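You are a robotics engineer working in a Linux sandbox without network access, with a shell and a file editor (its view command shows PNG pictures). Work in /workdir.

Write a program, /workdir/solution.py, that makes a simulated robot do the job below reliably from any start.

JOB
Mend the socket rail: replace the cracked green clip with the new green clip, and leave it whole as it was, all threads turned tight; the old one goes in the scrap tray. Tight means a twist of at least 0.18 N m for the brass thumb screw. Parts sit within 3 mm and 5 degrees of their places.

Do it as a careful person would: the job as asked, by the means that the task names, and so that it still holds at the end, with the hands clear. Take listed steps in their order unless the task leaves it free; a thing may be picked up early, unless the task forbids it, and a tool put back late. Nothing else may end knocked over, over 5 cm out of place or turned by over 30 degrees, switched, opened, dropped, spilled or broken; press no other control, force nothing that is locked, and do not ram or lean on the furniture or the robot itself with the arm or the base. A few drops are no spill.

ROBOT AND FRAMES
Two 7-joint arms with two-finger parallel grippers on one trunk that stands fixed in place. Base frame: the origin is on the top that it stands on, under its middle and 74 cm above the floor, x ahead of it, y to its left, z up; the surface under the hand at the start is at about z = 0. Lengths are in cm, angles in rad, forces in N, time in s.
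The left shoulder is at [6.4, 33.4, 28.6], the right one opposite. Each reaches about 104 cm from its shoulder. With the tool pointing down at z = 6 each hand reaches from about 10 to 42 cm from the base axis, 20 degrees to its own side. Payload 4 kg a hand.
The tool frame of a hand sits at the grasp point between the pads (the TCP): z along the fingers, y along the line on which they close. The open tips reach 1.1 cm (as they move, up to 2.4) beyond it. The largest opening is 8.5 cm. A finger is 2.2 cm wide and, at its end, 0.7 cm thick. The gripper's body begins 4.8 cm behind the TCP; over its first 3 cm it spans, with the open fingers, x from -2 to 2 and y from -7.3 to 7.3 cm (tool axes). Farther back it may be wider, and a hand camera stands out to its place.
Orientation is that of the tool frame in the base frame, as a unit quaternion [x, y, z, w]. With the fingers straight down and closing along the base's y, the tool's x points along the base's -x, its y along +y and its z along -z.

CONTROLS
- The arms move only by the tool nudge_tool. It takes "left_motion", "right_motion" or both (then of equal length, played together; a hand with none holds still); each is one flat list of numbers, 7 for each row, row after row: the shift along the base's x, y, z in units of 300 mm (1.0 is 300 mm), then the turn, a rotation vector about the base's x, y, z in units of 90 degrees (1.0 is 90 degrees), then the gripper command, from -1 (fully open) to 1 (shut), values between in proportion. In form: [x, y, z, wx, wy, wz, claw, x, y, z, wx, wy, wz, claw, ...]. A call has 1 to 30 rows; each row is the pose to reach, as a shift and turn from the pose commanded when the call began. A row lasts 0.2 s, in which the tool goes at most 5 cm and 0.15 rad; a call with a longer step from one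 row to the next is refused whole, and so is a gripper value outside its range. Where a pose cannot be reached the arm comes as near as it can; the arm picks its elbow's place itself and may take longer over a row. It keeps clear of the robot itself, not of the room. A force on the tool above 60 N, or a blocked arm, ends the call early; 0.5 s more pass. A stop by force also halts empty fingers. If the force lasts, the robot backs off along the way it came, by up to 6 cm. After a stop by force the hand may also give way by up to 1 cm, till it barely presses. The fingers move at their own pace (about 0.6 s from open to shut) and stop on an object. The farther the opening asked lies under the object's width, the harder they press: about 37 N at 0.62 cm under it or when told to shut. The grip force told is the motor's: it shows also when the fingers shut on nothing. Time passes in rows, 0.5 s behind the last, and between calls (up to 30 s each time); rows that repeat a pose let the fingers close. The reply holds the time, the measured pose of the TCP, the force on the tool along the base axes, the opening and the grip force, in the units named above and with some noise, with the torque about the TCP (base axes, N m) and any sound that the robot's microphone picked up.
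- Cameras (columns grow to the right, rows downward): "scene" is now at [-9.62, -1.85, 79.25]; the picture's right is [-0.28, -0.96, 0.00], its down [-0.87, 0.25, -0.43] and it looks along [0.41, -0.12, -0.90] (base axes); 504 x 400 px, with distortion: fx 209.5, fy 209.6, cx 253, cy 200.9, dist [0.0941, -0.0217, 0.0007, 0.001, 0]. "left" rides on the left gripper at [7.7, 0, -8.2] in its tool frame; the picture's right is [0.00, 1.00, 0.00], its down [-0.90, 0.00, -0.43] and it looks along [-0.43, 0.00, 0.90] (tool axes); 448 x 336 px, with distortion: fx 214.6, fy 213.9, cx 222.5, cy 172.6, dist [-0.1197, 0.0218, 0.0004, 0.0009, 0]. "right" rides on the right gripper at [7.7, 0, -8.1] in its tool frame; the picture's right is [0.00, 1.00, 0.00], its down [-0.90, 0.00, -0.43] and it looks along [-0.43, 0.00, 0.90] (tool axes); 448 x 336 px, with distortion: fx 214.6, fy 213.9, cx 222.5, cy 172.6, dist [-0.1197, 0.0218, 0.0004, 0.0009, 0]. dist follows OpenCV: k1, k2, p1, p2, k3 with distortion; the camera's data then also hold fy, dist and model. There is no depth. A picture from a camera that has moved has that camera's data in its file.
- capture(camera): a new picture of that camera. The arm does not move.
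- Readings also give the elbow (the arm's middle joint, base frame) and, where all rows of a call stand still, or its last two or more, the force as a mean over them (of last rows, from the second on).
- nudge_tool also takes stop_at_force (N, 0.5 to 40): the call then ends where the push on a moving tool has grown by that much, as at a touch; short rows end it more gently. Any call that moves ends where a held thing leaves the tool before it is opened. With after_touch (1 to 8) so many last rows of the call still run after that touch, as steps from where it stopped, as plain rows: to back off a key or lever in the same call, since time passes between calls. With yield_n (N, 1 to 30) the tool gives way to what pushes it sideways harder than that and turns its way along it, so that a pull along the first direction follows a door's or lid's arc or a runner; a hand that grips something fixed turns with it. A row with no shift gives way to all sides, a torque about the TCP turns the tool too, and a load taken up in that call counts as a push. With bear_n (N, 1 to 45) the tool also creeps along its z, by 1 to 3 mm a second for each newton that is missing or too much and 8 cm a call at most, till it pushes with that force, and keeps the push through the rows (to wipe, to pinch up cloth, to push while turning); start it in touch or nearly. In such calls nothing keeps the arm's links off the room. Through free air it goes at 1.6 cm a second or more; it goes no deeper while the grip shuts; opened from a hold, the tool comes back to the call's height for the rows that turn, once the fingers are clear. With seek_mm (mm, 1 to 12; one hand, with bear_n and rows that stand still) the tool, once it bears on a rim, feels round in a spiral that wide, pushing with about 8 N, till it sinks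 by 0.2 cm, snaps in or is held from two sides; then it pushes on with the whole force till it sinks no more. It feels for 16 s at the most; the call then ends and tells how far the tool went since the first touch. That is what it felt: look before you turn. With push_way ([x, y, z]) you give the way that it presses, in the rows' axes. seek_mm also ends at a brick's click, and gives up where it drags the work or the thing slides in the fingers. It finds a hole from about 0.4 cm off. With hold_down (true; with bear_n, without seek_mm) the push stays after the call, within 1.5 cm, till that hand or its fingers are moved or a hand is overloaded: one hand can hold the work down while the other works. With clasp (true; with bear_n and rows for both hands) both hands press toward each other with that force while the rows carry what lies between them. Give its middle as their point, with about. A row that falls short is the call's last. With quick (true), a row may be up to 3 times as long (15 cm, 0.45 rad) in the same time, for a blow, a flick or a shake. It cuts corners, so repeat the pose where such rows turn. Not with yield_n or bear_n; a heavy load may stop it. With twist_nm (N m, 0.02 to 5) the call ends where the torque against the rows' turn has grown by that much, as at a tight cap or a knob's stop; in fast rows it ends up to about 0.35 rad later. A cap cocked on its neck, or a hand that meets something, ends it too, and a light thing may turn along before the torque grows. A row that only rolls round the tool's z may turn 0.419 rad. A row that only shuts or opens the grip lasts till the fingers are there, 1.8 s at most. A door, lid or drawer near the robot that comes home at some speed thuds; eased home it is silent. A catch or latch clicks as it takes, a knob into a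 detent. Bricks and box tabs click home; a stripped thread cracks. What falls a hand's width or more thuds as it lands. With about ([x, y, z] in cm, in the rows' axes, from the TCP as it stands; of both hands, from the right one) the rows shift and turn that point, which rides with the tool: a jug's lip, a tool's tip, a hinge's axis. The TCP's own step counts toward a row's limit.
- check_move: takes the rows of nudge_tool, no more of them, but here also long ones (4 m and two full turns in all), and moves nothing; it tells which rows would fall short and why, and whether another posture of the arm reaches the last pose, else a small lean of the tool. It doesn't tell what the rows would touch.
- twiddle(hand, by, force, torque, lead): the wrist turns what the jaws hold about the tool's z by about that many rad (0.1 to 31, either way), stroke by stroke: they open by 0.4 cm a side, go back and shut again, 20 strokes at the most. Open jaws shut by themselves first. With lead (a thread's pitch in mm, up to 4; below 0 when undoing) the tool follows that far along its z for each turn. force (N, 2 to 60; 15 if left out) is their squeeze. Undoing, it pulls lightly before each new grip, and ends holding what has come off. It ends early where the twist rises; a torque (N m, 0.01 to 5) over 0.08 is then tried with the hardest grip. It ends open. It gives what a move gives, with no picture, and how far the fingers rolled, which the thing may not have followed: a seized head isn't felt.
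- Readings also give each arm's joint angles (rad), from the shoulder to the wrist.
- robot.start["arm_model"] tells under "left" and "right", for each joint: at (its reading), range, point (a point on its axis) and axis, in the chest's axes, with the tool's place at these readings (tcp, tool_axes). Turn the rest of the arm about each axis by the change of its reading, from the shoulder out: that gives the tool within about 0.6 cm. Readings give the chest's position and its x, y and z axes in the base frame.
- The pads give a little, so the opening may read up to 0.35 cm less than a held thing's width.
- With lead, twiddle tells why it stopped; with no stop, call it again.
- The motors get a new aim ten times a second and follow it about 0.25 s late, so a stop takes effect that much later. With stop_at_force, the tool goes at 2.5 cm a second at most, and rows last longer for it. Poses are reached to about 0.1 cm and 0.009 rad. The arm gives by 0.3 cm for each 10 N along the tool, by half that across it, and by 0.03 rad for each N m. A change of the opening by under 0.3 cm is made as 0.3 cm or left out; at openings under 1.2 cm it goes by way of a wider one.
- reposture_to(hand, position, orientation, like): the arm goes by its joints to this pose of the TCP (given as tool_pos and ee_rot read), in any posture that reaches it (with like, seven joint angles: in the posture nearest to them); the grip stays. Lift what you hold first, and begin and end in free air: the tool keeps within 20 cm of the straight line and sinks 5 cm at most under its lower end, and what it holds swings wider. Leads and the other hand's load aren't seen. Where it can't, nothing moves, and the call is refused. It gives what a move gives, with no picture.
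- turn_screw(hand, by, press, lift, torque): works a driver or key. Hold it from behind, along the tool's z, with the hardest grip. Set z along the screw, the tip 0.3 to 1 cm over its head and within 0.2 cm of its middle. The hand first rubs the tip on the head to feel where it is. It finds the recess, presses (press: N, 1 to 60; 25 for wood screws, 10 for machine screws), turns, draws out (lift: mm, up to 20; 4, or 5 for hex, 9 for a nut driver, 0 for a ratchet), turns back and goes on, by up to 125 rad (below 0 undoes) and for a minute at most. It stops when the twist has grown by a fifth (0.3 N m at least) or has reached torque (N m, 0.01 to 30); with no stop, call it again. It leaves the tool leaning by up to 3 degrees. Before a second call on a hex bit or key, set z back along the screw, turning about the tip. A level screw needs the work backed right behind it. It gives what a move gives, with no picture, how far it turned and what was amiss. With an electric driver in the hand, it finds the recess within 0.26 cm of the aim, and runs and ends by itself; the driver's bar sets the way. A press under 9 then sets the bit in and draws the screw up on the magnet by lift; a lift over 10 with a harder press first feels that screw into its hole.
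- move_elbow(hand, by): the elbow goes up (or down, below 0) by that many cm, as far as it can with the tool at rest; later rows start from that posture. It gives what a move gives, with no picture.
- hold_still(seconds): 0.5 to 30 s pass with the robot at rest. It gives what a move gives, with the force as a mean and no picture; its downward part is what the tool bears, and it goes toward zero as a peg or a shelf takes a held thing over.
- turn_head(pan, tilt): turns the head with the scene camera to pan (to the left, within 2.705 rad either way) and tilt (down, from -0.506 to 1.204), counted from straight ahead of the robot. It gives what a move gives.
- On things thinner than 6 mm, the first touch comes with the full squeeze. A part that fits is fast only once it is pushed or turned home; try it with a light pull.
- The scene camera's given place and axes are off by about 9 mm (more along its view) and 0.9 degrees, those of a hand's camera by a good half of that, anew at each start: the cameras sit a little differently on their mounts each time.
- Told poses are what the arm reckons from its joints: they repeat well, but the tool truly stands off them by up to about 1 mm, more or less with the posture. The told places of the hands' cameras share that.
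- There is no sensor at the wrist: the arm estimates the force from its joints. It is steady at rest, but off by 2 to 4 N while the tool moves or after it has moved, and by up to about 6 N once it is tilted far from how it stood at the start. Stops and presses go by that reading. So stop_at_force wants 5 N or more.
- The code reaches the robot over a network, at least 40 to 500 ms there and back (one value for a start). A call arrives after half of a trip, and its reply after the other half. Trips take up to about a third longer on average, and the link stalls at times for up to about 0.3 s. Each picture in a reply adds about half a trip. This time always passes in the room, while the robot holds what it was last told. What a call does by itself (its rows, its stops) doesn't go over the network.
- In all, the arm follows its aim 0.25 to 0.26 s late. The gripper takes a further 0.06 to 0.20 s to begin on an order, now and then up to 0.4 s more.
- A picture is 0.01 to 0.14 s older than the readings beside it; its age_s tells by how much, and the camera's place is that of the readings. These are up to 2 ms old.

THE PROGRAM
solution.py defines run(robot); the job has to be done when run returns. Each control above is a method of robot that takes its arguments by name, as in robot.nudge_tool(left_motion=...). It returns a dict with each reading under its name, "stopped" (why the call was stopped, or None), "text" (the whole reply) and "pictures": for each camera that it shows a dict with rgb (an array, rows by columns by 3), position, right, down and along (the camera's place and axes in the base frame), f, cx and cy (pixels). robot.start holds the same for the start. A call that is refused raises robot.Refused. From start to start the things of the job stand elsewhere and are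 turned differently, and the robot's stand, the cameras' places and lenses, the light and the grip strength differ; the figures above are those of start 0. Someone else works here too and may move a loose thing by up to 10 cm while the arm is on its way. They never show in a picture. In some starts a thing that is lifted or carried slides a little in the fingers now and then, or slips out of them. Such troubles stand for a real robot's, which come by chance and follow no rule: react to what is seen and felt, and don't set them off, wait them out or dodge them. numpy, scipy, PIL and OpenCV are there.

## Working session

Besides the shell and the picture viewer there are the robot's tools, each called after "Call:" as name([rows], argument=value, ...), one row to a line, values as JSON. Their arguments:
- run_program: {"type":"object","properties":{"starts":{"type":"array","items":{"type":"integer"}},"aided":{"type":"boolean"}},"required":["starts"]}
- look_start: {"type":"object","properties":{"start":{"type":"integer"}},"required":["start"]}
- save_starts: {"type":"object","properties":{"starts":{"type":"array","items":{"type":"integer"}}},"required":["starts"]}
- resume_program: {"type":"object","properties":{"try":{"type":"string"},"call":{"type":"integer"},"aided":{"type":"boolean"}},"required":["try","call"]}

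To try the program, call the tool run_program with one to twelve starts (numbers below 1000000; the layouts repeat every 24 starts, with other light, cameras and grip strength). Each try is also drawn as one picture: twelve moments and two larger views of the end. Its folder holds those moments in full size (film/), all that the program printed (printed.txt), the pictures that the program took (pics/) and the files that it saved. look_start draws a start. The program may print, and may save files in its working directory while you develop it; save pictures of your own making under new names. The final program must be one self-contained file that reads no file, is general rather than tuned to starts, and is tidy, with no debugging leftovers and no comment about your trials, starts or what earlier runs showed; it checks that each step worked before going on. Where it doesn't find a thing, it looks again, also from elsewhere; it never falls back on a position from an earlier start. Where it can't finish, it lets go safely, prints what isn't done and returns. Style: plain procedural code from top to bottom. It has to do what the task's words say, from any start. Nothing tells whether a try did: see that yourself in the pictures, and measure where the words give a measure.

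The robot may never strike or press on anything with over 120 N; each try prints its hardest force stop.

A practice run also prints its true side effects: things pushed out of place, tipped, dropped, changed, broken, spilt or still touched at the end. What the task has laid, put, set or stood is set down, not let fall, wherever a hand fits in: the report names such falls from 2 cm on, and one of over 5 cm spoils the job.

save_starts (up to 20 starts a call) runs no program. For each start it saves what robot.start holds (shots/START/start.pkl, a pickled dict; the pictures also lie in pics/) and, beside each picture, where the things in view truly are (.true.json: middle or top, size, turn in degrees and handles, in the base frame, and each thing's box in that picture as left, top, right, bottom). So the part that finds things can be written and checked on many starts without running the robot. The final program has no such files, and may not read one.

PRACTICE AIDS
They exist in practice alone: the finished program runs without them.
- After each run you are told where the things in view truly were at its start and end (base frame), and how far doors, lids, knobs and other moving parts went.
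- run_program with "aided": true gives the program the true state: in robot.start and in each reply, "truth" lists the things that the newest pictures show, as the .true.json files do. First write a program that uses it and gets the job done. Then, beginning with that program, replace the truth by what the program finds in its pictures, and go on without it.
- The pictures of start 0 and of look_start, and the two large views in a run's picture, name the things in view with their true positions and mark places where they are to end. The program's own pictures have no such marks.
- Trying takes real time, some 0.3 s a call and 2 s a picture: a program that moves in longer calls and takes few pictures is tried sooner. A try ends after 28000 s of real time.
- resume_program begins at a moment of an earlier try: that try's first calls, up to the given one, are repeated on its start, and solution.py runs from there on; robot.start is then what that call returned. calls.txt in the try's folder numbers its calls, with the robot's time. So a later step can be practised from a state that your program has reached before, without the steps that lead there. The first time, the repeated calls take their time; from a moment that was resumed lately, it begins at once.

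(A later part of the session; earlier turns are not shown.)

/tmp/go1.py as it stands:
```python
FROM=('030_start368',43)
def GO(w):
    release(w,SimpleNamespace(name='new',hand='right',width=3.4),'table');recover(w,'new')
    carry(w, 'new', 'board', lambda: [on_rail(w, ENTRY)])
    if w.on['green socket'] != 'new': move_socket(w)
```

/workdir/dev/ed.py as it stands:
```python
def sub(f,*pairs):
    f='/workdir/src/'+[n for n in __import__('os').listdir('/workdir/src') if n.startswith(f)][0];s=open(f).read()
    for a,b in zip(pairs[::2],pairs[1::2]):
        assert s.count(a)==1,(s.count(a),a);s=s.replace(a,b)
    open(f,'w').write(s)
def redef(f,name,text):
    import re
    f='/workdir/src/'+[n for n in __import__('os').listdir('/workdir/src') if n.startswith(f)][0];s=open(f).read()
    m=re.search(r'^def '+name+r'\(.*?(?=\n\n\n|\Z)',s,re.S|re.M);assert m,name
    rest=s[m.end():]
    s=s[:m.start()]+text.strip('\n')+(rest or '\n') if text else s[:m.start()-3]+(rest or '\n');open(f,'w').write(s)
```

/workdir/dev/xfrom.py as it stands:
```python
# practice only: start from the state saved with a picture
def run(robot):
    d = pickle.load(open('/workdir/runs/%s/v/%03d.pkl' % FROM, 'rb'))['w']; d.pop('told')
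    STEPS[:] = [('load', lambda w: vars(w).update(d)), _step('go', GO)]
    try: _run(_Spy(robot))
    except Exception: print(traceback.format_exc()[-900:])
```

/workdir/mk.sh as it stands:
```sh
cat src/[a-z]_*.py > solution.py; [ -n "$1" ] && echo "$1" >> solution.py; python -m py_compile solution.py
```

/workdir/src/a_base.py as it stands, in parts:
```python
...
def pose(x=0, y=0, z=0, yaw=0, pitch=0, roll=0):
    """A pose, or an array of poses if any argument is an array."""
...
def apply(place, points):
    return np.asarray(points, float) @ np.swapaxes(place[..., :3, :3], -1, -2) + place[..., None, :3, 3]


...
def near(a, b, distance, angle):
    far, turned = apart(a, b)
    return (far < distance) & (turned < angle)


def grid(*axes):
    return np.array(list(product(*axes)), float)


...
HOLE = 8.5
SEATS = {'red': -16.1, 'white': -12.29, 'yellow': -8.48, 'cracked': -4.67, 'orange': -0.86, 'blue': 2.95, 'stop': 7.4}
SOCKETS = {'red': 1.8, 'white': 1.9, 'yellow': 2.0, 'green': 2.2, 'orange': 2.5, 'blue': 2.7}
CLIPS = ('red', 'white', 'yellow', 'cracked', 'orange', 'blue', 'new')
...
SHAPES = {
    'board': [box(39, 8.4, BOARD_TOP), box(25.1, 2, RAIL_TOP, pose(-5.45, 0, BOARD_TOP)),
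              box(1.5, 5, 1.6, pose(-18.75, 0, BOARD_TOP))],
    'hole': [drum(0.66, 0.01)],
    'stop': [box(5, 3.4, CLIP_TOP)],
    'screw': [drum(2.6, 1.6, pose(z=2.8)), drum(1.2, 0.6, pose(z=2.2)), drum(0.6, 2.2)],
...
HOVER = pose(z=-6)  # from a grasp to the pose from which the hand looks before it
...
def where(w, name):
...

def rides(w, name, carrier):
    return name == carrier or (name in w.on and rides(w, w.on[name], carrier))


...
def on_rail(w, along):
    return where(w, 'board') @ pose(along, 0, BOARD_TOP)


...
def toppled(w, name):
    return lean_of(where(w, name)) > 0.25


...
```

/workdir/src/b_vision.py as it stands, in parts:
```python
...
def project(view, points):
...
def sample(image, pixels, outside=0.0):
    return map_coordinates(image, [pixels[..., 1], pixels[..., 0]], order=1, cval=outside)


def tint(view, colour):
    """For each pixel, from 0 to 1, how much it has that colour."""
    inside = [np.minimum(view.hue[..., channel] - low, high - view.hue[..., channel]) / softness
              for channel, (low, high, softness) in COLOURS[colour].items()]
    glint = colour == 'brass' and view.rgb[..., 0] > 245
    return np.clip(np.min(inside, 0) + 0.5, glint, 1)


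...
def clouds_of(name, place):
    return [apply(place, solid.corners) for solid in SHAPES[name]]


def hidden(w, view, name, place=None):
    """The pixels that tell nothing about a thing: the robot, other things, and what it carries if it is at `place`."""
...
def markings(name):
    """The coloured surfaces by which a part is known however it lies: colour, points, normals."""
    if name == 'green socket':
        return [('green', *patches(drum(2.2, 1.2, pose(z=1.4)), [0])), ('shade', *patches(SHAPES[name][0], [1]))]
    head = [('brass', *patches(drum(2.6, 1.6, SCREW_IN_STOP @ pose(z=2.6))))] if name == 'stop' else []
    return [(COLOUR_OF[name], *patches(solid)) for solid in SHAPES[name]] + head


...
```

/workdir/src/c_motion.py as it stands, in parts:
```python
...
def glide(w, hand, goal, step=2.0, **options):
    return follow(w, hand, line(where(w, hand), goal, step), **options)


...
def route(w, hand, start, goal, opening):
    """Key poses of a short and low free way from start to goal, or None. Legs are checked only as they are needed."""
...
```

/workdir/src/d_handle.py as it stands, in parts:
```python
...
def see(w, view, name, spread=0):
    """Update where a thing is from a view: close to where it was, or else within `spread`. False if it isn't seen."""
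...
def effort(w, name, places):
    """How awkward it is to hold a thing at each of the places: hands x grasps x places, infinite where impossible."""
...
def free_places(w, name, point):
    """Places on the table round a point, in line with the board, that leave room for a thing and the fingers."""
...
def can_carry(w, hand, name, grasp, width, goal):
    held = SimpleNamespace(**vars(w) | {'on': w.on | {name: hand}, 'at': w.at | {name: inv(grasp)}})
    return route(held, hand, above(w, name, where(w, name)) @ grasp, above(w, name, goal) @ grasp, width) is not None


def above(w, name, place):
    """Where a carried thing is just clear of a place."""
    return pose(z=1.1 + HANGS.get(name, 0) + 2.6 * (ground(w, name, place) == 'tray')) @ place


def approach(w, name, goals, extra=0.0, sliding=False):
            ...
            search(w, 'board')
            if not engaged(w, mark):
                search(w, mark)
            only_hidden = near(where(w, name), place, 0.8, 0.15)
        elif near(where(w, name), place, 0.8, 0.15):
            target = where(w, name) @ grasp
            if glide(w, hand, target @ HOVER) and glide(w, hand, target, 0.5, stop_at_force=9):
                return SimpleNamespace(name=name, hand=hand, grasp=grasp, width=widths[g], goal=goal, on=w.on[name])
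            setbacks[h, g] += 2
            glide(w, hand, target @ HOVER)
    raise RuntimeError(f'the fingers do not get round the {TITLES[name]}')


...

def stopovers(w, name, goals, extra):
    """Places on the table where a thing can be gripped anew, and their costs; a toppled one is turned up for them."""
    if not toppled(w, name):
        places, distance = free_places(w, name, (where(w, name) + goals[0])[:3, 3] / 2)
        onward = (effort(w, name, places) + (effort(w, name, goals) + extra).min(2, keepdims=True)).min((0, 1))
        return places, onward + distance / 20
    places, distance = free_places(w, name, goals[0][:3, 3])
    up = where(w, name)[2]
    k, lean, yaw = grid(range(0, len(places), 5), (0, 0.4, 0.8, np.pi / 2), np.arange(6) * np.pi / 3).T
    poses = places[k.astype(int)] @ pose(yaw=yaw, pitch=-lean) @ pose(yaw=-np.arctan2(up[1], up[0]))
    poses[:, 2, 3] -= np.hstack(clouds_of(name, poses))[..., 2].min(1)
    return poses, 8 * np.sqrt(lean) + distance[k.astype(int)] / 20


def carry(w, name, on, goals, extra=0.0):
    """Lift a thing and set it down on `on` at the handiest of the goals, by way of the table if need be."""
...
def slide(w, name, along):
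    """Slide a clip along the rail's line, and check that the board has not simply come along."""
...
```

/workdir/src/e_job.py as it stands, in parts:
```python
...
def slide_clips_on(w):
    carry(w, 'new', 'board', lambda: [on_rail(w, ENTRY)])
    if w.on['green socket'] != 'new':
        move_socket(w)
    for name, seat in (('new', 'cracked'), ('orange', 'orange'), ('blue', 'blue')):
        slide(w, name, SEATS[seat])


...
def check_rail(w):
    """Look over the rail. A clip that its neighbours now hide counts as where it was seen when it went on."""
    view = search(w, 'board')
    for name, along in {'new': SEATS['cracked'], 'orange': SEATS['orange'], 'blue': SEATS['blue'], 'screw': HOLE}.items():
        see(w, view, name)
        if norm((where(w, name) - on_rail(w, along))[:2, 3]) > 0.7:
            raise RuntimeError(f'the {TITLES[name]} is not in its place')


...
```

```bash
cd /workdir; grep -v '   #' runs/032_start368/log.txt | cut -c1-200 | head -70; cat dev/env.py; cat runs/032_start368/printed.txt
```

```text
 523.8 STEP go call 0
 527.5 RECOVER new
 536.4 NOROUTE right
 573.2 LIE v4 new score 0.054 [23.6, 34.5, 1.82] lean 100 yaw 86 TRUE ([23.7, 34.5, 1.7], 108, -89.0)
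 573.2 RECOVER green socket
 588.6 NOROUTE right
 615.0 LIE v8 green socket score 0.064 [21.2, 34.33, 1.36] lean 84 yaw -88 TRUE ([21.5, 34.3, 1.3], 96, -85.0)
 615.0 CARRY new
 635.8   see v9 r board ok [1.0] at [30.01, 39.81, 0.0] y-90.5 ERR [0.01, 0.11] dz 0.00 dyaw -0.5 tilt 0
 640.7 approach new ('right', -90, 76)
 642.5   inhand v10
 653.7   inhand v11
 657.3 off [0.29, 0.006]
 659.0 off [0.233, 0.0]
 660.8 RECOVER new
 665.3 NOROUTE right
 692.3 LIE v15 new score 0.106 [15.58, 39.86, 0.31] lean 174 yaw 59 TRUE ([15.5, 39.9, 1.4], 0, -120.0)
 692.3 RECOVER green socket
 709.7 NOROUTE right
 738.2 LIE v19 green socket score 0.081 [22.71, 34.05, 1.28] lean 96 yaw 95 TRUE ([22.7, 34.1, 1.1], 90, -84.0)
 748.7   see v20 l board ok [0.99] at [30.12, 39.1, 0.0] y-90.4 ERR [0.12, -0.6] dz 0.00 dyaw -0.4 tilt 0
 753.6 approach new ('left', 0, 42)
 755.6   inhand v21
 768.6   inhand v22
 774.9 RECOVER new
 813.5 LIE v26 new score 0.060 [14.84, 33.92, 1.96] lean 91 yaw 19 TRUE ([14.9, 34.0, 1.9], 90, -94.0)
 813.5 RECOVER green socket
 831.4 NOROUTE right
 853.2 LIE v30 green socket score 0.076 [22.49, 33.97, 1.18] lean 82 yaw 78 TRUE ([22.7, 34.1, 1.1], 90, -84.0)
 865.7 SHORT [3.092, 0.009]
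 875.0 SHORT [3.031, 0.005]
 884.3 SHORT [2.999, 0.005]
 893.3 SHORT [2.985, 0.006]
 902.6 SHORT [2.962, 0.005]
 911.5 SHORT [3.013, 0.005]
 920.2 SHORT [2.976, 0.005]
 929.1 SHORT [2.953, 0.005]
 937.7 SHORT [3.099, 0.005]
 946.6 SHORT [3.005, 0.005]
 955.5 SHORT [3.026, 0.003]
 964.7 SHORT [3.08, 0.005]
 973.7 SHORT [3.069, 0.004]
 983.0 SHORT [2.991, 0.003]
import sys,pickle,json,time,glob
from PIL import Image
for f in sorted(glob.glob('/workdir/src/[a-y]*.py')): exec(compile(open(f).read(),f,'exec'))
def world(start):
    return SimpleNamespace(told=start,on={},at={},trim={c:np.eye(4) for c in HANDS+('scene',)})
def start_of(s): return pickle.load(open(f'/workdir/shots/{s}/start.pkl','rb'))
def truth_of(s): return {t['name']:t for t in json.load(open(f'/workdir/shots/{s}/pics/000_scene.true.json'))['things']}
def draw(view,items,sc=1,mask=None,gam=1):
    im=(view.rgb/255.)**gam*255
    if mask is not None: im=im*(1-.3*mask[...,None])+mask[...,None]*np.array([40,0,60])
    im=cv2.resize(im.clip(0,255).astype(np.uint8),None,fx=sc,fy=sc,interpolation=cv2.INTER_CUBIC)
    for P in items:
        for q in (project(view,P)+.5)*sc-.5:
            if 0<=q[0]<im.shape[1]-1 and 0<=q[1]<im.shape[0]-1: im[int(round(q[1])),int(round(q[0]))]=(0,255,255)
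    return im
def sheet(ims,cols,out='/workdir/pics/a.png'):
    h=max(i.shape[0] for i in ims);w=max(i.shape[1] for i in ims)
    W=np.zeros((h*((len(ims)+cols-1)//cols),w*cols,3),np.uint8)
    for k,i in enumerate(ims):W[h*(k//cols):h*(k//cols)+i.shape[0],w*(k%cols):w*(k%cols)+i.shape[1]]=i
    Image.fromarray(W).save(out)
def xyz(T): return None if T is None else [round(float(v),2) for v in (*T[:3,3],np.degrees(yaw_of(T)))]
def six(T): return np.r_[T[:3,3],np.degrees(Rotation.from_matrix(T[:3,:3]).as_rotvec())].round(2)
np.set_printoptions(suppress=True,linewidth=170)
def load(run,n):
    run=run if run.startswith('/') else '/workdir/runs/'+run.replace('_','_start') if 'start' not in run else '/workdir/runs/'+run
    d=pickle.load(open(f'{run}/v/{int(n):03d}.pkl','rb'));w=SimpleNamespace(**d['w']);v=new_view(w,d['camera'],d['pic']);v.truth=d['truth'];v.pic=d['pic'];return w,v
def zoom(w,v,name,P,size=760,radius=3,pad=14,both=True):
    pts=apply(P,outline(w,v,name,P));px=project(v,pts[:,0]);ok=(px>0).all(1)&(px<v.rgb.shape[1::-1]).all(1)
    lo=np.maximum(px[ok].min(0)-pad,0).astype(int);hi=np.minimum(px[ok].max(0)+pad,v.rgb.shape[1::-1]).astype(int);sc=max(1,int(size/(hi-lo).max()))
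    t=tint(v,COLOUR_OF[name]);e,_,sh,fo=edges(v,t,hidden(w,v,name),pts,radius)[:4];out=[]
    for im in ((v.rgb/255)**.75*255,np.dstack([t*200]*3))[:1+both]:
        im=cv2.resize(im[lo[1]:hi[1],lo[0]:hi[0]].astype(np.uint8),None,fx=sc,fy=sc,interpolation=cv2.INTER_CUBIC)
        for Q,c in ((px[sh],(0,255,255)),(e[fo&sh],(255,0,255))):
            for q in (Q-lo+.5)*sc-.5: cv2.circle(im,(int(round(q[0])),int(round(q[1]))),1,c,-1)
        out.append(im)
    return out
Stopped because the fingers do not get round the new clip. Not done: go
```

```bash
cd /workdir; grep -n 'SHORT' -B3 runs/032_start368/log.txt | cut -c1-420 | head -24; cat dev/fake.py
```

```text
154- 862.0    #155 move_ l travel/raise_elbow [15.29, 38.96, 7.13] f [-0.5, -2.1, -3.4] w 4.72 0.1 sw-10 q7 0.14  
155- 863.6    #157 nudge l take/approach [15.3, 38.96, 7.12] f [-0.3, -2.1, -3.0] w 4.72 0.0 sw-10 q7 0.13  
156- 865.7    #158 nudge l take/approach [15.13, 36.84, 5.19] f [-0.8, -2.8, -2.4] w 4.72 0.1 sw-9 q7 0.18  !! ["left hand out of reach, approached as far as the arm can: row 7 (row 7: the arm would meet the robot's body; short by 0.6 cm and 0.0 rad)"]
157: 865.7 SHORT [3.092, 0.009]
--
159- 871.1    #160 nudge l approach/travel [15.26, 38.97, 7.07] f [-0.9, -3.4, -2.6] w 4.72 0.1 sw-10 q7 0.14  
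160- 872.7    #162 nudge l take/approach [15.39, 39.0, 7.17] f [-0.8, -3.4, -2.5] w 4.72 0.1 sw-10 q7 0.14  
161- 875.0    #163 nudge l take/approach [15.09, 36.76, 5.19] f [-1.1, -2.1, -3.3] w 4.72 0.1 sw-9 q7 0.18  !! ["left hand out of reach, approached as far as the arm can: row 8 (row 8: the arm would meet the robot's body; short by 0.7 cm and 0.0 rad)"]
162: 875.0 SHORT [3.031, 0.005]
--
164- 880.4    #165 nudge l approach/travel [15.37, 38.93, 7.12] f [-2.1, -1.7, -3.6] w 4.72 0.1 sw-10 q7 0.13  
165- 881.9    #167 nudge l take/approach [15.34, 38.98, 7.19] f [-2.0, -2.3, -3.8] w 4.72 0.0 sw-10 q7 0.13  
166- 884.3    #168 nudge l take/approach [15.11, 36.77, 5.13] f [-1.6, -2.1, -3.1] w 4.72 0.1 sw-9 q7 0.19  !! ["left hand out of reach, approached as far as the arm can: row 8 (row 8: the arm would meet the robot's body; short by 0.7 cm and 0.0 rad)"]
167: 884.3 SHORT [2.999, 0.005]
--
169- 889.6    #170 nudge l approach/travel [15.29, 39.0, 7.15] f [-1.8, -1.7, -3.2] w 4.72 0.1 sw-10 q7 0.14  
170- 891.1    #172 nudge l take/approach [15.34, 38.95, 7.15] f [-2.0, -1.7, -2.8] w 4.72 0.2 sw-10 q7 0.13  
171- 893.3    #173 nudge l take/approach [15.13, 36.74, 5.14] f [-2.1, -1.3, -1.9] w 4.72 0.1 sw-9 q7 0.18  !! ["left hand out of reach, approached as far as the arm can: row 7 (row 7: the arm would meet the robot's body; short by 0.5 cm and 0.0 rad)"]
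172: 893.3 SHORT [2.985, 0.006]
--
174- 898.7    #175 nudge l approach/travel [15.29, 38.96, 7.15] f [-1.8, -3.2, -3.0] w 4.72 0.0 sw-10 q7 0.14  
175- 900.3    #177 nudge l take/approach [15.37, 39.02, 7.13] f [-1.7, -3.4, -2.9] w 4.72 0.1 sw-10 q7 0.14  
176- 902.6    #178 nudge l take/approach [15.07, 36.76, 5.09] f [-1.7, -2.3, -2.7] w 4.72 0.0 sw-9 q7 0.18  !! ["left hand out of reach, approached as far as the arm can: row 8 (row 8: the arm would meet the robot's body; short by 0.7 cm and 0.0 rad)"]
177: 902.6 SHORT [2.962, 0.005]
# kinematic dry run of the planning, without pictures or physics
exec(open('/workdir/dev/env.py').read())
C=pickle.load(open('/workdir/dev/coarse.pkl','rb'));L=pickle.load(open('/workdir/dev/layouts.pkl','rb'))
class Fake:
    class Refused(Exception):pass
    def __init__(s,n):s.start=start_of(n);s.st=dict(s.start);s.st['stopped']=None;s.t=0
    def nudge_tool(s,**k):
        for h in HANDS:
            if h+'_motion' in k:
                r=np.reshape(k[h+'_motion'],(-1,7));R=Rotation.from_rotvec(np.r_[[[0,0,0]],r[:,3:6]]*np.pi/2)
                assert len(r)<=30 and norm(np.diff(np.r_[[[0,0,0]],r[:,:3]],axis=0),axis=1).max()*30<=5 and (R[1:]*R[:-1].inv()).magnitude().max()<=.15 and abs(r[:,6]).max()<=1
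                s.st[h+'_tool_pos']=s.st[h+'_tool_pos']+r[-1,:3]*30;s.st[h+'_ee_rot']=(R[-1]*Rotation.from_quat(s.st[h+'_ee_rot'])).as_quat()
                o=(1-r[-1,6])*4.25;s.st[h+'_gripper_width']=o+.9*(o<3);s.st[h+'_grip_force']=30*(o<3);s.t+=len(r)*.2+.8
                T=where(SimpleNamespace(told=s.st),h);W=T[:3,3]-WRIST*T[:3,2]-SHOULDER[h];d=norm(W);e=np.arcsin(W[2]/d)+np.arccos(min(1,(UPPER_ARM**2+d*d-FOREARM**2)/2/UPPER_ARM/d))
                s.st[h+'_elbow']=SHOULDER[h]+UPPER_ARM*np.r_[W[:2]/norm(W[:2])*np.cos(e),np.sin(e)]
        return dict(s.st)
    def twiddle(s,hand,by,**k):
        s.st[hand+'_gripper_width']=2.6 if by<0 else 3.4;s.st[hand+'_grip_force']=20*(by<0)
        if by<0:s.st[hand+'_tool_pos']=s.st[hand+'_tool_pos']+[0,0,.9]
        s.thr=getattr(s,'thr',0);d=max(min(by,31-s.thr),0);s.thr+=d;return dict(s.st,stopped='come off' if by<0 else 'torque' if d<by else None,**{'fingers rolled':d})
    def capture(s,camera):return s.start
def capture(w,c):return SimpleNamespace(eye=np.eye(4),camera=c)
def calibrate(*a):return True
def tint(*a):return np.zeros((2,2))
def project(v,P):return P[...,:2]*0
def spot(w,v,n,around,spread):return TRUE[n]
def fit(w,v,n,g,*a,**k):return g,1
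_take=take
def take(w,n,*a,**k):
    r=_take(w,n,*a,**k)
    if r is None:LOG.append(n[:3]+':NONE')
    else:
        G=inv(w.at[n]);LOG.append('%s:%s%d/%d'%(n[:3],r.hand[0].upper(),round(np.degrees(yaw_of(G))),round(np.degrees(np.arcsin(G[2,0])))))
    return r
_route=route
def route(w,h,a,b,balls):
    r=_route(w,h,a,b,balls)
    if r is None:LOG.append('NOROUTE-'+sys._getframe(2).f_code.co_name)
    elif riders(w,h) and sys._getframe(1).f_code.co_name=='travel':
        n=[k for k in w.on if w.on[k]==h][0];p=(inv(where(w,'board'))@b@w.at[n])[:2,3];LOG.append('(z%.0f>%.0f,%.0f)'%(r[:,2].max()-a[2,3]+where(w,n)[2,3],*p))
    return r
if __name__=='__main__':
  for s in map(int,sys.argv[1:]):
    l=L[s%24];rg=np.random.default_rng(s);TRUE=dict(board=pose(*l['c'],0,l['yaw']),new=pose(*l['clip'],0,l['clipyaw']));D=TRUE['board']@inv(C[s%24]['board']);TRUE['leaflet']=D@C[s%24]['leaflet'];TRUE['tray']=D@C[s%24].get('tray',pose(*l['tray'],0,-.8))
    LOG=[];r=Fake(s%24);t=time.time();print(s,end=' ');run(r);print('   ',*LOG,'sim',round(r.t),'cpu',round(time.time()-t),flush=True)
```

```bash
cd /workdir; cat > /tmp/e.py <<'EOF'
exec(open('/workdir/dev/ed.py').read())
redef('b','lie_of','''
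def sunk(w, name, places):
    """How deep a part would be inside the table or the board at each of these poses."""
    points = np.concatenate(clouds_of(name, inv(where(w, 'board')) @ places), -2)
    in_board = np.min(SHAPES['board'][0].half * (1, 1, 2) - abs(points), -1)
    return np.maximum(in_board, -points[..., 2]).max(-1, initial=0)


def lie_of(w, views, name):
    """The pose, turned any way at all, at which a part best covers its colours in several views, and how well."""
    marks, chance = markings(name), np.random.default_rng(0)
    shown = [1 - hidden(w, view, name) for view in views]
    layers = [(view, (tint(view, colour) - 0.55) * mask, points, normals)
              for colour, points, normals in marks for view, mask in zip(views, shown)]
    middle = pose(*marks[0][1].mean(0))

    def cover(middles):
        places, total = middles @ inv(middle), 0
        for view, evidence, points, normals in layers:
            sight = (inv(middles) @ view.eye)[..., :3, 3]
            facing = np.maximum(sight @ normals.T, 0) / norm(sight, axis=-1, keepdims=True)
            total += np.sum(facing * sample(evidence, project(view, apply(places, points))), -1)
        return total / sum(len(points) for _, _, points, _ in layers) - 0.03 * sunk(w, name, places) ** 2

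    steps = np.arange(-25, 25, 0.5)
    seeds = grid(steps, steps, np.arange(1, 6, 0.5)) + where(w, name)[:3, 3] * (1, 1, 0)
    votes = sum(sample(cv2.blur(evidence, (7, 7)), project(view, seeds)) for view, evidence, *_ in layers[:len(views)])
    guesses = pose(*seeds[np.argsort(-votes)[:100].repeat(30)].T, *chance.uniform(-np.pi, np.pi, (3, 3000)))
    guesses = guesses[np.argsort(-cover(guesses))[:40]]
    for scale in np.geomspace(0.5, 0.03, 30):
        tries = guesses[:, None] @ pose(*chance.normal(size=(6, 40, 12)) * scale * np.linspace(0, 1, 12))
        guesses = tries[np.arange(40), cover(tries).argmax(1)]
    scores = cover(guesses)
    return guesses[scores.argmax()] @ inv(middle), scores.max()
''')
sub('a','''def rides(w, name, carrier):''','''def imagine(w, name, on, at):
    """The world as it would be if a thing were at a pose on a carrier."""
    return SimpleNamespace(**vars(w) | {'on': w.on | {name: on}, 'at': w.at | {name: at}})


def rides(w, name, carrier):''')
sub('d','''    held = SimpleNamespace(**vars(w) | {'on': w.on | {name: hand}, 'at': w.at | {name: inv(grasp)}})
    return route(held, hand, above(w, name, where(w, name)) @ grasp, above(w, name, goal) @ grasp, width) is not None
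''','''    start, end = (above(w, name, place) @ grasp for place in (where(w, name), goal))
    return route(imagine(w, name, hand, inv(grasp)), hand, start, end, width) is not None
''')
redef('d','stopovers','''
def stopovers(w, name, goals, extra):
    """Places on the table where a thing can be gripped anew, and their costs; a toppled one is turned up for them."""
    places, distance = free_places(w, name, (where(w, name) + goals[0])[:3, 3] / 2)
    upright = imagine(w, name, 'table', places[0])
    onward = (effort(upright, name, goals) + extra).min(2, keepdims=True)
    costs = (effort(upright, name, places) + onward).min((0, 1)) + distance / 20
    if not toppled(w, name):
        return places, costs
    up = where(w, name)[2]
    k, lean, yaw = grid(np.argsort(costs)[:20:2], (0, 0.4, 0.8, np.pi / 2), np.arange(8) * np.pi / 4).T
    poses = places[k.astype(int)] @ pose(yaw=yaw, pitch=-lean) @ pose(yaw=-np.arctan2(up[1], up[0]))
    poses[:, 2, 3] -= np.hstack(clouds_of(name, poses))[..., 2].min(1)
    return poses, costs[k.astype(int)] + 8 * np.sqrt(lean)
''')
sub('d','''            setbacks[h, g] += 2
            glide(w, hand, target @ HOVER)''','''            setbacks[h, near(tools, grasp, 3, 0.1 if w.told['stopped'] else 0.35)] += 2
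            glide(w, hand, target @ HOVER)''')
sub('e','''    for name, along in {'new': SEATS['cracked'], 'orange': SEATS['orange'], 'blue': SEATS['blue'], 'screw': HOLE}.items():
        see(w, view, name)
        if norm((where(w, name) - on_rail(w, along))[:2, 3]) > 0.7:''','''    for name, along in (*RETURNS.items(), ('screw', HOLE)):
        see(w, view, name)
        if norm((where(w, name) - on_rail(w, along))[:2, 3]) > 0.7:''',
'''    for name, seat in (('new', 'cracked'), ('orange', 'orange'), ('blue', 'blue')):
        slide(w, name, SEATS[seat])''','''    for name, along in RETURNS.items():
        slide(w, name, along)''')
sub('a','''SOCKETS = {''','''RETURNS = {'new': SEATS['cracked'], 'orange': SEATS['orange'], 'blue': SEATS['blue']}
SOCKETS = {''')
EOF
python /tmp/e.py; grep -l 'LIE v' runs/*/log.txt; python dev/lie.py 032_368 031_368; cat dev/scr.py | head -20
```

```text
runs/031_start368/log.txt
runs/032_start368/log.txt
032_368 4 new score 0.054 err [-0.11  0.03  0.16] lean 99 true 108 axis [-0.98  0.07 -0.16] moved 0.0 3s
032_368 8 green socket score 0.064 err [-0.3   0.02  0.06] lean 84 true 96 axis [0.98 0.14 0.1 ] moved 0.0 1s
032_368 15 new score 0.106 err [ 0.   -0.07  0.09] lean 3 true 0 axis [-0.05 -0.03  1.  ] moved 0.0 3s
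032_368 19 green socket score 0.080 err [ 0.01 -0.03  0.18] lean 96 true 90 axis [-0.99 -0.09 -0.1 ] moved 0.0 1s
032_368 26 new score 0.060 err [-0.04 -0.06  0.06] lean 91 true 90 axis [ 0.05  1.   -0.01] moved 0.0 3s
032_368 30 green socket score 0.076 err [-0.17 -0.11  0.08] lean 85 true 90 axis [-0.99 -0.1   0.08] moved 0.0 1s
031_368 6 new score 0.036 err [-0.1  -0.07  0.35] lean 8 true 0 axis [-0.11  0.06  0.99] moved 0.0 3s
exec(open('/workdir/dev/env.py').read())
import re
for run in sorted(glob.glob('runs/024_*')+glob.glob('runs/030_*')+glob.glob('runs/027_*')):
    for l in open(run+'/log.txt'):
        m=re.search(r'see v(\d+) ([lr]) screw ',l)
        if not m: continue
        w,v=load('/workdir/'+run,m[1]);see(w,v,'board');P,s=fit(w,v,'screw',where(w,'screw'))
        px=project(v,apply(P,grid((-.7,0,.7),(-.7,0,.7),[4.4])))
        rgb=[np.median(sample(v.rgb[...,k],px)).round() for k in range(3)]
        t=v.truth.get('brass thumb screw')
        if s<.85 or rgb[0]>225: print(run[-12:],m[1],round(s,2),np.array(rgb),np.array([np.median(sample(v.hue[...,k],px)) for k in range(3)]).round(2),'table',np.percentile(v.rgb[...,0],75),'err',t and (P[:2,3]-t['centre'][:2]).round(2))
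```

```bash
cd /workdir; python dev/scr.py; bash mk.sh "$(cat dev/xfrom.py /tmp/go1.py)"
```

```text
024_start100 66 0.82 [207. 163.  52.] [ 0.21  0.95 -0.46] table 207.0 err [-0.06  0.13]
024_start101 61 0.95 [255. 239. 127.] [-0.02  0.41  0.21] table 181.0 err [ 0.09 -0.1 ]
024_start101 62 0.88 [246. 195.  71.] [ 0.13  0.76 -0.03] table 179.0 err [ 0.08 -0.11]
024_start101 63 0.9 [233. 176.  54.] [ 0.19  0.92 -0.21] table 188.0 err [ 0.1 -0.1]
024_start102 67 0.81 [141. 107.  32.] [ 0.23  0.95 -0.7 ] table 179.0 err [-0.02 -0.09]
024_start110 10 0.88 [241. 218. 116.] [-0.01  0.44  0.04] table 200.0 err [0.11 0.18]
024_start110 61 0.98 [228. 170.  52.] [ 0.18  0.9  -0.28] table 197.0 err [-0.02  0.06]
024_start110 62 0.94 [241. 179.  54.] [ 0.19  0.92 -0.31] table 214.0 err [-0.03  0.08]
024_start115 81 0.84 [89. 67. 17.] [ 0.25  1.06 -1.17] table 177.0 err [0.04 0.11]
024_start119 60 0.84 [65. 44.  6.] [ 0.29  1.31 -1.56] table 176.0 err [-0.07 -0.06]
024_start119 64 0.82 [144. 103.  31.] [ 0.24  0.95 -0.64] table 171.0 err [0.04 0.01]
027_start243 12 0.82 [163. 138.  49.] [ 0.2   0.88 -0.29] table 141.0 err [0.08 0.17]
027_start248 10 0.88 [233. 185.  63.] [ 0.17  0.85 -0.18] table 188.0 err [-0.01  0.12]
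027_start252 10 0.92 [255. 254. 106.] [-0.05  0.61 -0.1 ] table 236.0 err [ 0.14 -0.18]
030_start361 60 0.8 [175. 128.  40.] [ 0.22  0.89 -0.59] table 204.0 err [-0.13 -0.07]
030_start362 60 0.82 [81. 61. 14.] [ 0.25  1.12 -1.46] table 216.0 err [ 0.14 -0.06]
030_start370 60 0.84 [93. 70. 16.] [ 0.25  1.09 -1.3 ] table 210.0 err [0.06 0.1 ]
030_start372 12 0.87 [254. 246. 185.] [-0.07  0.09  0.2 ] table 211.0 err [-0.12 -0.02]
030_start372 16 0.96 [227. 175.  75.] [ 0.15  0.63 -0.13] table 186.0 err [ 0.03 -0.02]
030_start372 72 1.0 [255. 255. 207.] [-0.07  0.04  0.21] table 212.0 err [ 0.06 -0.11]
030_start372 78 1.0 [226. 173.  55.] [ 0.19  0.91 -0.43] table 225.0 err [ 0.06 -0.06]
030_start372 82 0.96 [236. 182.  74.] [ 0.16  0.65 -0.1 ] table 189.0 err [ 0.03 -0.03]
030_start373 10 0.84 [121.  90.  25.] [ 0.22  0.96 -0.64] table 145.0 err [ 0.13 -0.07]
030_start375 60 0.96 [250. 215.  96.] [0.09 0.61 0.1 ] table 173.0 err [0.02 0.08]
030_start375 61 0.92 [255. 231.  99.] [0.03 0.65 0.04] table 191.0 err [0.01 0.08]
030_start376 61 0.96 [254. 217.  85.] [ 0.11  0.7  -0.02] table 189.0 err [0.02 0.06]
030_start376 62 0.89 [254. 216.  78.] [ 0.11  0.78 -0.09] table 198.0 err [0.03 0.05]
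```

Call:
resume_program(try="030_start368", call=182, aided=true)

```text
start 368: the program ran to its end; ended at 1208 s after 323 calls; force stops 0; side effects: none; picture: runs/033_start368/film.png
truly, at the start (base frame, cm): socket rail board middle [30.0, 39.8, 1.9], turned -90.0 degrees; red clip middle [30.2, 55.9, 3.6], turned -90.0 degrees; red-banded socket middle [30.2, 55.9, 5.6], turned -90.0 degrees; white clip middle [30.1, 52.1, 3.6], turned -90.0 degrees; white-banded socket middle [30.1, 52.1, 5.6], turned -90.0 degrees; yellow clip middle [30.1, 48.3, 3.6], turned -90.0 degrees; yellow-banded socket middle [30.1, 48.3, 5.6], turned -90.0 degrees; green clip middle [5.9, 43.8, 1.4], turned -110.0 degrees; green-banded socket middle [30.1, 44.4, 5.6], turned -90.0 degrees; orange clip middle [30.0, 40.6, 3.6], turned -90.0 degrees; orange-banded socket middle [30.0, 40.6, 5.6], turned -90.0 degrees; blue clip middle [30.0, 36.8, 3.6], turned -90.0 degrees; blue-banded socket middle [30.0, 36.8, 5.6], turned -90.0 degrees; end stop middle [30.0, 32.4, 3.0], turned -90.0 degrees; brass thumb screw middle [29.9, 31.3, 3.8], turned -90.0 degrees; cracked green clip middle [30.1, 44.4, 3.6], turned -90.0 degrees
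truly, at the end (base frame, cm): socket rail board middle [30.0, 39.7, 1.9], turned -90.0 degrees; white clip middle [30.1, 52.0, 3.6], turned -90.0 degrees; yellow clip middle [30.1, 48.2, 3.6], turned -90.0 degrees; yellow-banded socket middle [30.1, 48.2, 5.6], turned -90.0 degrees; green-banded socket middle [15.5, 15.6, 1.8], turned 44.0 degrees; orange clip middle [29.8, 24.9, 3.6], turned -90.0 degrees; blue clip middle [29.9, 21.1, 3.6], turned -90.0 degrees; blue-banded socket middle [29.8, 21.1, 5.6], turned -90.0 degrees; end stop middle [21.2, 21.8, 0.8], turned -91.0 degrees; brass thumb screw middle [21.2, 20.7, 2.2], turned 115.0 degrees; cracked green clip middle [14.9, -13.2, 1.8], turned 31.0 degrees; scrap tray top [15.5, -13.0, 0.4], turned -90.0 degrees; socket rail leaflet middle [49.2, 9.0, 13.3], turned -96.0 degrees; scrap tray middle [15.5, -13.0, 1.3], turned -90.0 degrees
Stopped because the green socket has fallen and is nowhere to be seen. Not done: go
```

```bash
cd /workdir; grep -v '   #' runs/033_start368/log.txt | cut -c1-200 | head -70; python dev/lie.py 033_368 | cut -c1-150
```

```text
 523.8 STEP go call 0
 527.5 RECOVER new
 536.4 NOROUTE right
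 572.1 LIE v4 new score 0.093 [23.2, 34.07, 1.29] lean 139 yaw -89 TRUE ([23.2, 34.1, 1.2], 140, -86.0)
 572.1 RECOVER green socket
 587.4 NOROUTE right
 612.9 LIE v8 green socket score 0.072 [19.57, 33.35, 1.19] lean 90 yaw 89 TRUE ([19.6, 33.3, 1.1], 90, -92.0)
 612.9 CARRY new
 633.9   see v9 r board ok [1.0] at [30.03, 39.8, 0.0] y-90.5 ERR [0.03, 0.1] dz 0.00 dyaw -0.5 tilt 0
 639.0 approach new ('right', 90, 42)
 640.8 off [0.15, 0.008]
 640.8   inhand v10
 651.5   inhand v11
 657.6 RECOVER new
 673.5 NOROUTE right
 697.1 LIE v15 new score 0.086 [21.28, 41.26, 1.72] lean 89 yaw -178 TRUE ([21.3, 41.3, 1.7], 90, -179.0)
 697.1 RECOVER green socket
 737.8 LIE v19 green socket score 0.077 [19.57, 33.34, 1.24] lean 89 yaw 88 TRUE ([19.6, 33.3, 1.1], 90, -92.0)
 737.8 NOROUTE right
 759.6   see v20 l board ok [0.99] at [30.24, 38.46, 0.0] y-90.5 ERR [0.24, -1.24] dz 0.00 dyaw -0.5 tilt 0
 764.8 approach new ('left', -90, 43)
 766.7   inhand v21
 784.1   inhand v22
 786.5 SHORT [0.437, 0.005]
 790.2 RECOVER new
 830.2 LIE v26 new score 0.080 [41.6, 39.73, 1.49] lean 2 yaw -133 TRUE ([41.6, 39.8, 1.4], 0, 46.0)
 830.2 RECOVER green socket
 867.4 LIE v30 green socket score 0.076 [19.63, 33.36, 1.24] lean 93 yaw 88 TRUE ([19.6, 33.3, 1.1], 90, -92.0)
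 867.4 NOROUTE right
 889.0   see v31 l board ok [0.74] at [29.95, 38.46, 0.0] y-90.8 ERR [-0.05, -1.24] dz 0.00 dyaw -0.8 tilt 0
 889.0   see v31 l new ok [1.0] at [-1.43, 11.63, 0.0] y-43.0 ERR [-0.0, -0.07] dz 0.00 dyaw 0.2 tilt 0
 894.0 approach new ('left', 180, 0)
 896.0   inhand v32
 902.8   inhand v33
 902.8   see v34 l board ok [0.83] at [30.05, 38.46, 0.0] y-90.4 ERR [0.05, -1.24] dz 0.00 dyaw -0.4 tilt 0
 910.3   see v35 l board ok [1.0] at [30.07, 39.69, 0.0] y-90.4 ERR [0.07, -0.01] dz 0.00 dyaw -0.4 tilt 0
 910.3   see v35 l new ok [0.37, 0.57, 0.7, 0.74, 0.74, 0.59, 0.67, 0.75, 0.77] at [11.08, 0.06, 2.2] y0.6 ERR [0.04, -0.2] dz 0.00 dyaw 0.2 tilt 0
 910.3 CARRY green socket
 929.9   see v36 r board ok [1.0] at [29.97, 39.72, 0.0] y-90.4 ERR [-0.03, 0.02] dz 0.00 dyaw -0.4 tilt 0
 935.1 approach green socket ('right', 180, -86)
 937.0   inhand v37
 941.1 SHORT [6.499, 0.268]
 941.1 NOTHELD green socket 1.24
 941.1 NOTHELD green socket 1.24
 941.1 NOTHELD green socket 1.24
 941.1 NOTHELD green socket 1.24
 944.8 RECOVER green socket
 965.1 NOROUTE right
 984.0 LIE v41 green socket score 0.078 [15.52, 14.23, 1.21] lean 92 yaw 78 TRUE ([15.5, 14.2, 1.1], 90, 85.0)
 992.5 off [0.156, 0.003]
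1007.5 NOROUTE right
1046.1 LIE v45 green socket score 0.073 [15.49, 14.27, 1.16] lean 92 yaw 112 TRUE ([15.5, 14.2, 1.1], 90, 85.0)
1061.0 approach green socket ('right', -180, 78)
1063.3   inhand v47
1075.1   inhand v48
1082.2 RECOVER green socket
1106.5 NOROUTE right
1129.3 LIE v52 green socket score 0.000 [-2.07, 39.28, 5.01] lean 101 yaw 128 TRUE ([15.5, 15.6, 1.8], 0, 44.0)
1155.8 LIE v56 green socket score 0.000 [-1.28, -3.33, 3.49] lean 80 yaw 16 TRUE ([15.5, 15.6, 1.8], 0, 44.0)
1180.5 LIE v60 green socket score 0.000 [-0.96, -3.33, 4.04] lean 106 yaw 157 TRUE ([15.5, 15.6, 1.8], 0, 44.0)
1207.1 LIE v64 green socket score 0.000 [-1.3, 3.99, 5.11] lean 123 yaw 116 TRUE ([15.5, 15.6, 1.8], 0, 44.0)
033_368 4 new score 0.093 err [ 0.   -0.03  0.09] lean 139 true 140 axis [-0.66  0.01 -0.75] moved 0.0 3s
033_368 8 green socket score 0.072 err [-0.03  0.05  0.09] lean 90 true 90 axis [-1.    0.01  0.01] moved 0.0 1s
033_368 15 new score 0.086 err [-0.02 -0.04  0.02] lean 89 true 90 axis [-0.03  1.    0.02] moved 0.0 3s
033_368 19 green socket score 0.077 err [-0.03  0.04  0.14] lean 89 true 90 axis [-1.    0.    0.02] moved 0.0 1s
033_368 26 new score 0.080 err [ 0.   -0.07  0.09] lean 2 true 0 axis [0.03 0.02 1.  ] moved 0.0 3s
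033_368 30 green socket score 0.076 err [0.03 0.06 0.14] lean 93 true 90 axis [-1.    0.02 -0.05] moved 0.0 1s
033_368 41 green socket score 0.078 err [0.02 0.03 0.11] lean 92 true 90 axis [-1.    0.06 -0.04] moved 0.0 1s
033_368 45 green socket score 0.073 err [-0.01  0.07  0.06] lean 92 true 90 axis [-1.    0.05 -0.04] moved 0.0 1s
033_368 52 green socket score 0.000 err [-17.57  23.68   3.21] lean 101 true 0 axis [ 0.95  0.24 -0.19] moved 0.0 1s
033_368 56 green socket score 0.000 err [-16.78 -18.93   1.69] lean 80 true 0 axis [-0.53  0.83  0.17] moved 0.0 1s
033_368 60 green socket score 0.000 err [-16.46 -18.93   2.24] lean 106 true 0 axis [ 0.32  0.91 -0.28] moved 0.0 1s
033_368 64 green socket score 0.000 err [-16.8  -11.61   3.31] lean 123 true 0 axis [-0.52 -0.65 -0.55] moved 0.0 1s
```

```bash
cd /workdir; awk '$1>=930 && $1<=946' runs/033_start368/log.txt | cut -c1-330; awk '$1>=1060 && $1<=1085' runs/033_start368/log.txt | cut -c1-230; cat dev/raw.py; python dev/raw.py 033_368:37 033_368:47 033_368:48 033_368:49 033_368:50 033_368:51
```

```text
 931.5    #190 nudge r take/approach [19.84, 33.4, 9.05] f [-0.6, -1.3, -0.5] w 3.56 0.0 sw0 q7 -1.34  
 935.1    #191 nudge r take/approach [19.6, 33.27, 2.96] f [-0.3, -0.8, -0.4] w 3.56 0.0 sw1 q7 -1.34  
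 935.1 approach green socket ('right', 180, -86)
 937.0    #192 nudge r take/set_jaws [19.63, 33.28, 3.0] f [-0.2, -0.9, 0.0] w 2.24 32.6 sw1 q7 -1.34  
 937.0   inhand v37
 939.4    #194 nudge r carry/set_down [19.67, 33.36, 5.27] f [0.2, -1.3, -0.9] w 2.24 32.3 sw1 q7 -1.34  
 941.1    #195 nudge r bring_over/travel [13.99, 27.45, 5.34] f [-0.8, -1.5, -0.5] w 1.24 0.1 sw-5 q7 -1.33 STOP stopped in row 6 (right hand): the held thing left the tool; the commanded pose is now the measured one !! ['stopped in row 6 (right hand): the held thing left the tool; the commanded pose is now the measured one']
 941.1 SHORT [6.499, 0.268]
 941.1 NOTHELD green socket 1.24
 941.1 NOTHELD green socket 1.24
 941.1 NOTHELD green socket 1.24
 941.1 NOTHELD green socket 1.24
 942.9    #196 nudge r withdraw/set_jaws [13.99, 27.41, 5.35] f [0.2, -1.4, 0.1] w 3.56 0.1 sw-5 q7 -1.33  
 944.8    #197 nudge r release/withdraw [15.62, 27.22, 11.12] f [0.7, -0.1, -0.3] w 3.56 0.0 sw-5 q7 -1.34  
 944.8 RECOVER green socket
1061.0    #247 nudge r take/approach [15.06, 14.28, 2.85] f [0.1, -1.8, 1.0] w 3.48 0.1 sw-9 q7 1.06  
1061.0 approach green socket ('right', -180, 78)
1063.3    #248 nudge r take/set_jaws [15.05, 14.28, 2.87] f [0.3, -2.1, 0.8] w 2.24 31.9 sw-9 q7 1.06  
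1063.3   inhand v47
1065.7    #250 nudge r carry/set_down [15.04, 14.35, 5.16] f [0.8, -0.8, -1.0] w 2.24 32.4 sw-10 q7 1.09  
1068.3    #251 nudge r bring_over/travel [12.92, 13.36, 5.29] f [0.9, -1.6, 0.3] w 2.24 31.7 sw-30 q7 1.40  
1070.8    #252 move_ r travel/raise_elbow [12.91, 13.38, 5.29] f [0.3, -0.6, 0.1] w 2.24 32.4 sw-8 q7 2.06  
1073.2    #253 nudge r bring_over/travel [15.63, 15.21, 5.39] f [-0.6, 0.0, 1.2] w 2.24 32.1 sw-32 q7 2.64  
1075.1    #254 move_ r travel/raise_elbow [15.62, 15.24, 5.41] f [-0.3, 0.0, 0.6] w 2.24 32.9 sw-8 q7 2.84  
1075.1   inhand v48
1078.5    #256 nudge r set_down/lower [15.64, 15.33, 3.14] f [-0.9, -0.6, 1.3] w 2.24 32.2 sw-9 q7 2.90  
1080.4    #257 nudge r withdraw/set_jaws [15.64, 15.33, 3.14] f [-0.6, -0.7, 0.8] w 3.56 0.1 sw-9 q7 2.90  
1082.2    #258 nudge r release/withdraw [19.12, 11.81, 6.55] f [-0.9, -1.0, 0.3] w 3.56 0.0 sw-6 q7 2.81  
1082.2 RECOVER green socket
1084.2    #259 nudge r visit/travel [17.16, 12.52, 10.57] f [-0.1, -1.1, 1.5] w 3.56 0.1 sw3 q7 2.19  
# raw.py run:n,n ... plain pictures
exec(open('/workdir/dev/env.py').read())
import os
sc=float(os.environ.get('SC',1));ims=[]
for a in sys.argv[1:]:
    p=a.split(':')
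    for n in p[1].split(','):
        w,v=load(p[0],n);ims.append(draw(v,[],sc,gam=.8))
        if len(p)>2: ims.append(cv2.resize(np.dstack([tint(v,p[2])*255]*3).astype(np.uint8),None,fx=sc,fy=sc))
sheet(ims,min(len(ims),int(os.environ.get('COLS',3/sc))))
```

View /workdir/pics/a.png

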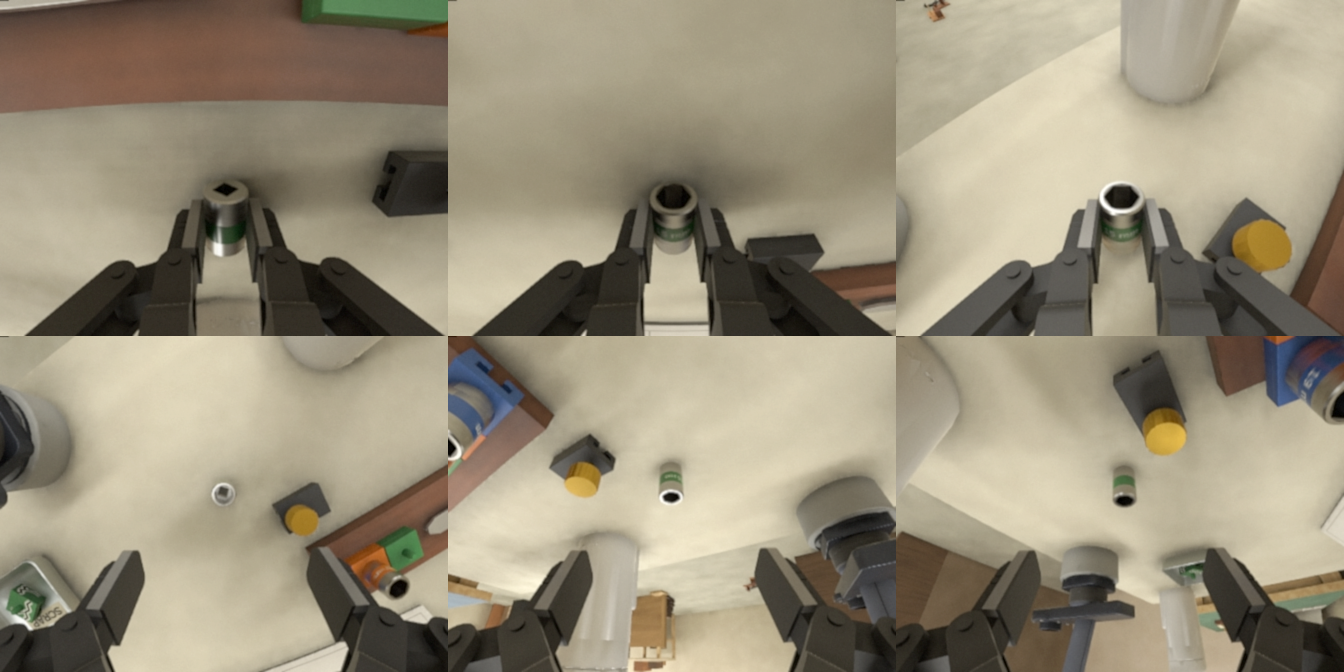

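```bash
cd /workdir; cat > /tmp/e.py <<'EOF'
exec(open('/workdir/dev/ed.py').read())
sub('b','''    votes = sum(sample(cv2.blur(evidence, (7, 7)), project(view, seeds)) for view, evidence, *_ in layers[:len(views)])
''','''    votes = sum(sample(cv2.blur(evidence.clip(-0.1), (7, 7)), project(view, seeds))
                for view, evidence, _, _ in layers[:len(views)])
''')
EOF
python /tmp/e.py; python dev/lie.py 033_368:52 | cut -c1-150; cat dev/show.py; python dev/show.py 033_368:20:board 033_368:34:board
```

```text
033_368 52 green socket score 0.000 err [-15.7   21.66   3.66] lean 75 true 0 axis [-0.92  0.3   0.26] moved 0.0 1s
# show.py run:n[:name] ...   picture with believed outlines (+ tint of name)
exec(open('/workdir/dev/env.py').read())
ims=[];sc=float(__import__('os').environ.get('SC',1))
for a in sys.argv[1:]:
    p=a.split(':')
    for n in p[1].split(','):
        w,v=load(p[0],n);name=p[2] if len(p)>2 else None
        items=[]
        if name and name in w.on:
            P=where(w,name);Q,s=fit(w,v,name,P);print(a,n,'support',round(s,2),six(inv(P)@Q));items=[apply(Q,outline(w,v,name,Q)[:,0])]
        ims.append(draw(v,items,sc,hidden(w,v,name,where(w,name)) if name else None))
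        if name: ims.append(cv2.resize(np.dstack([tint(v,COLOUR_OF[name])*255]*3).astype(np.uint8),None,fx=sc,fy=sc))
sheet(ims,min(len(ims),int(4/sc)))
033_368:20:board 20 support 0.99 [ 1.35  0.34  0.    0.    0.   -0.06]
033_368:34:board 34 support 0.83 [0.   0.1  0.   0.   0.   0.35]
```

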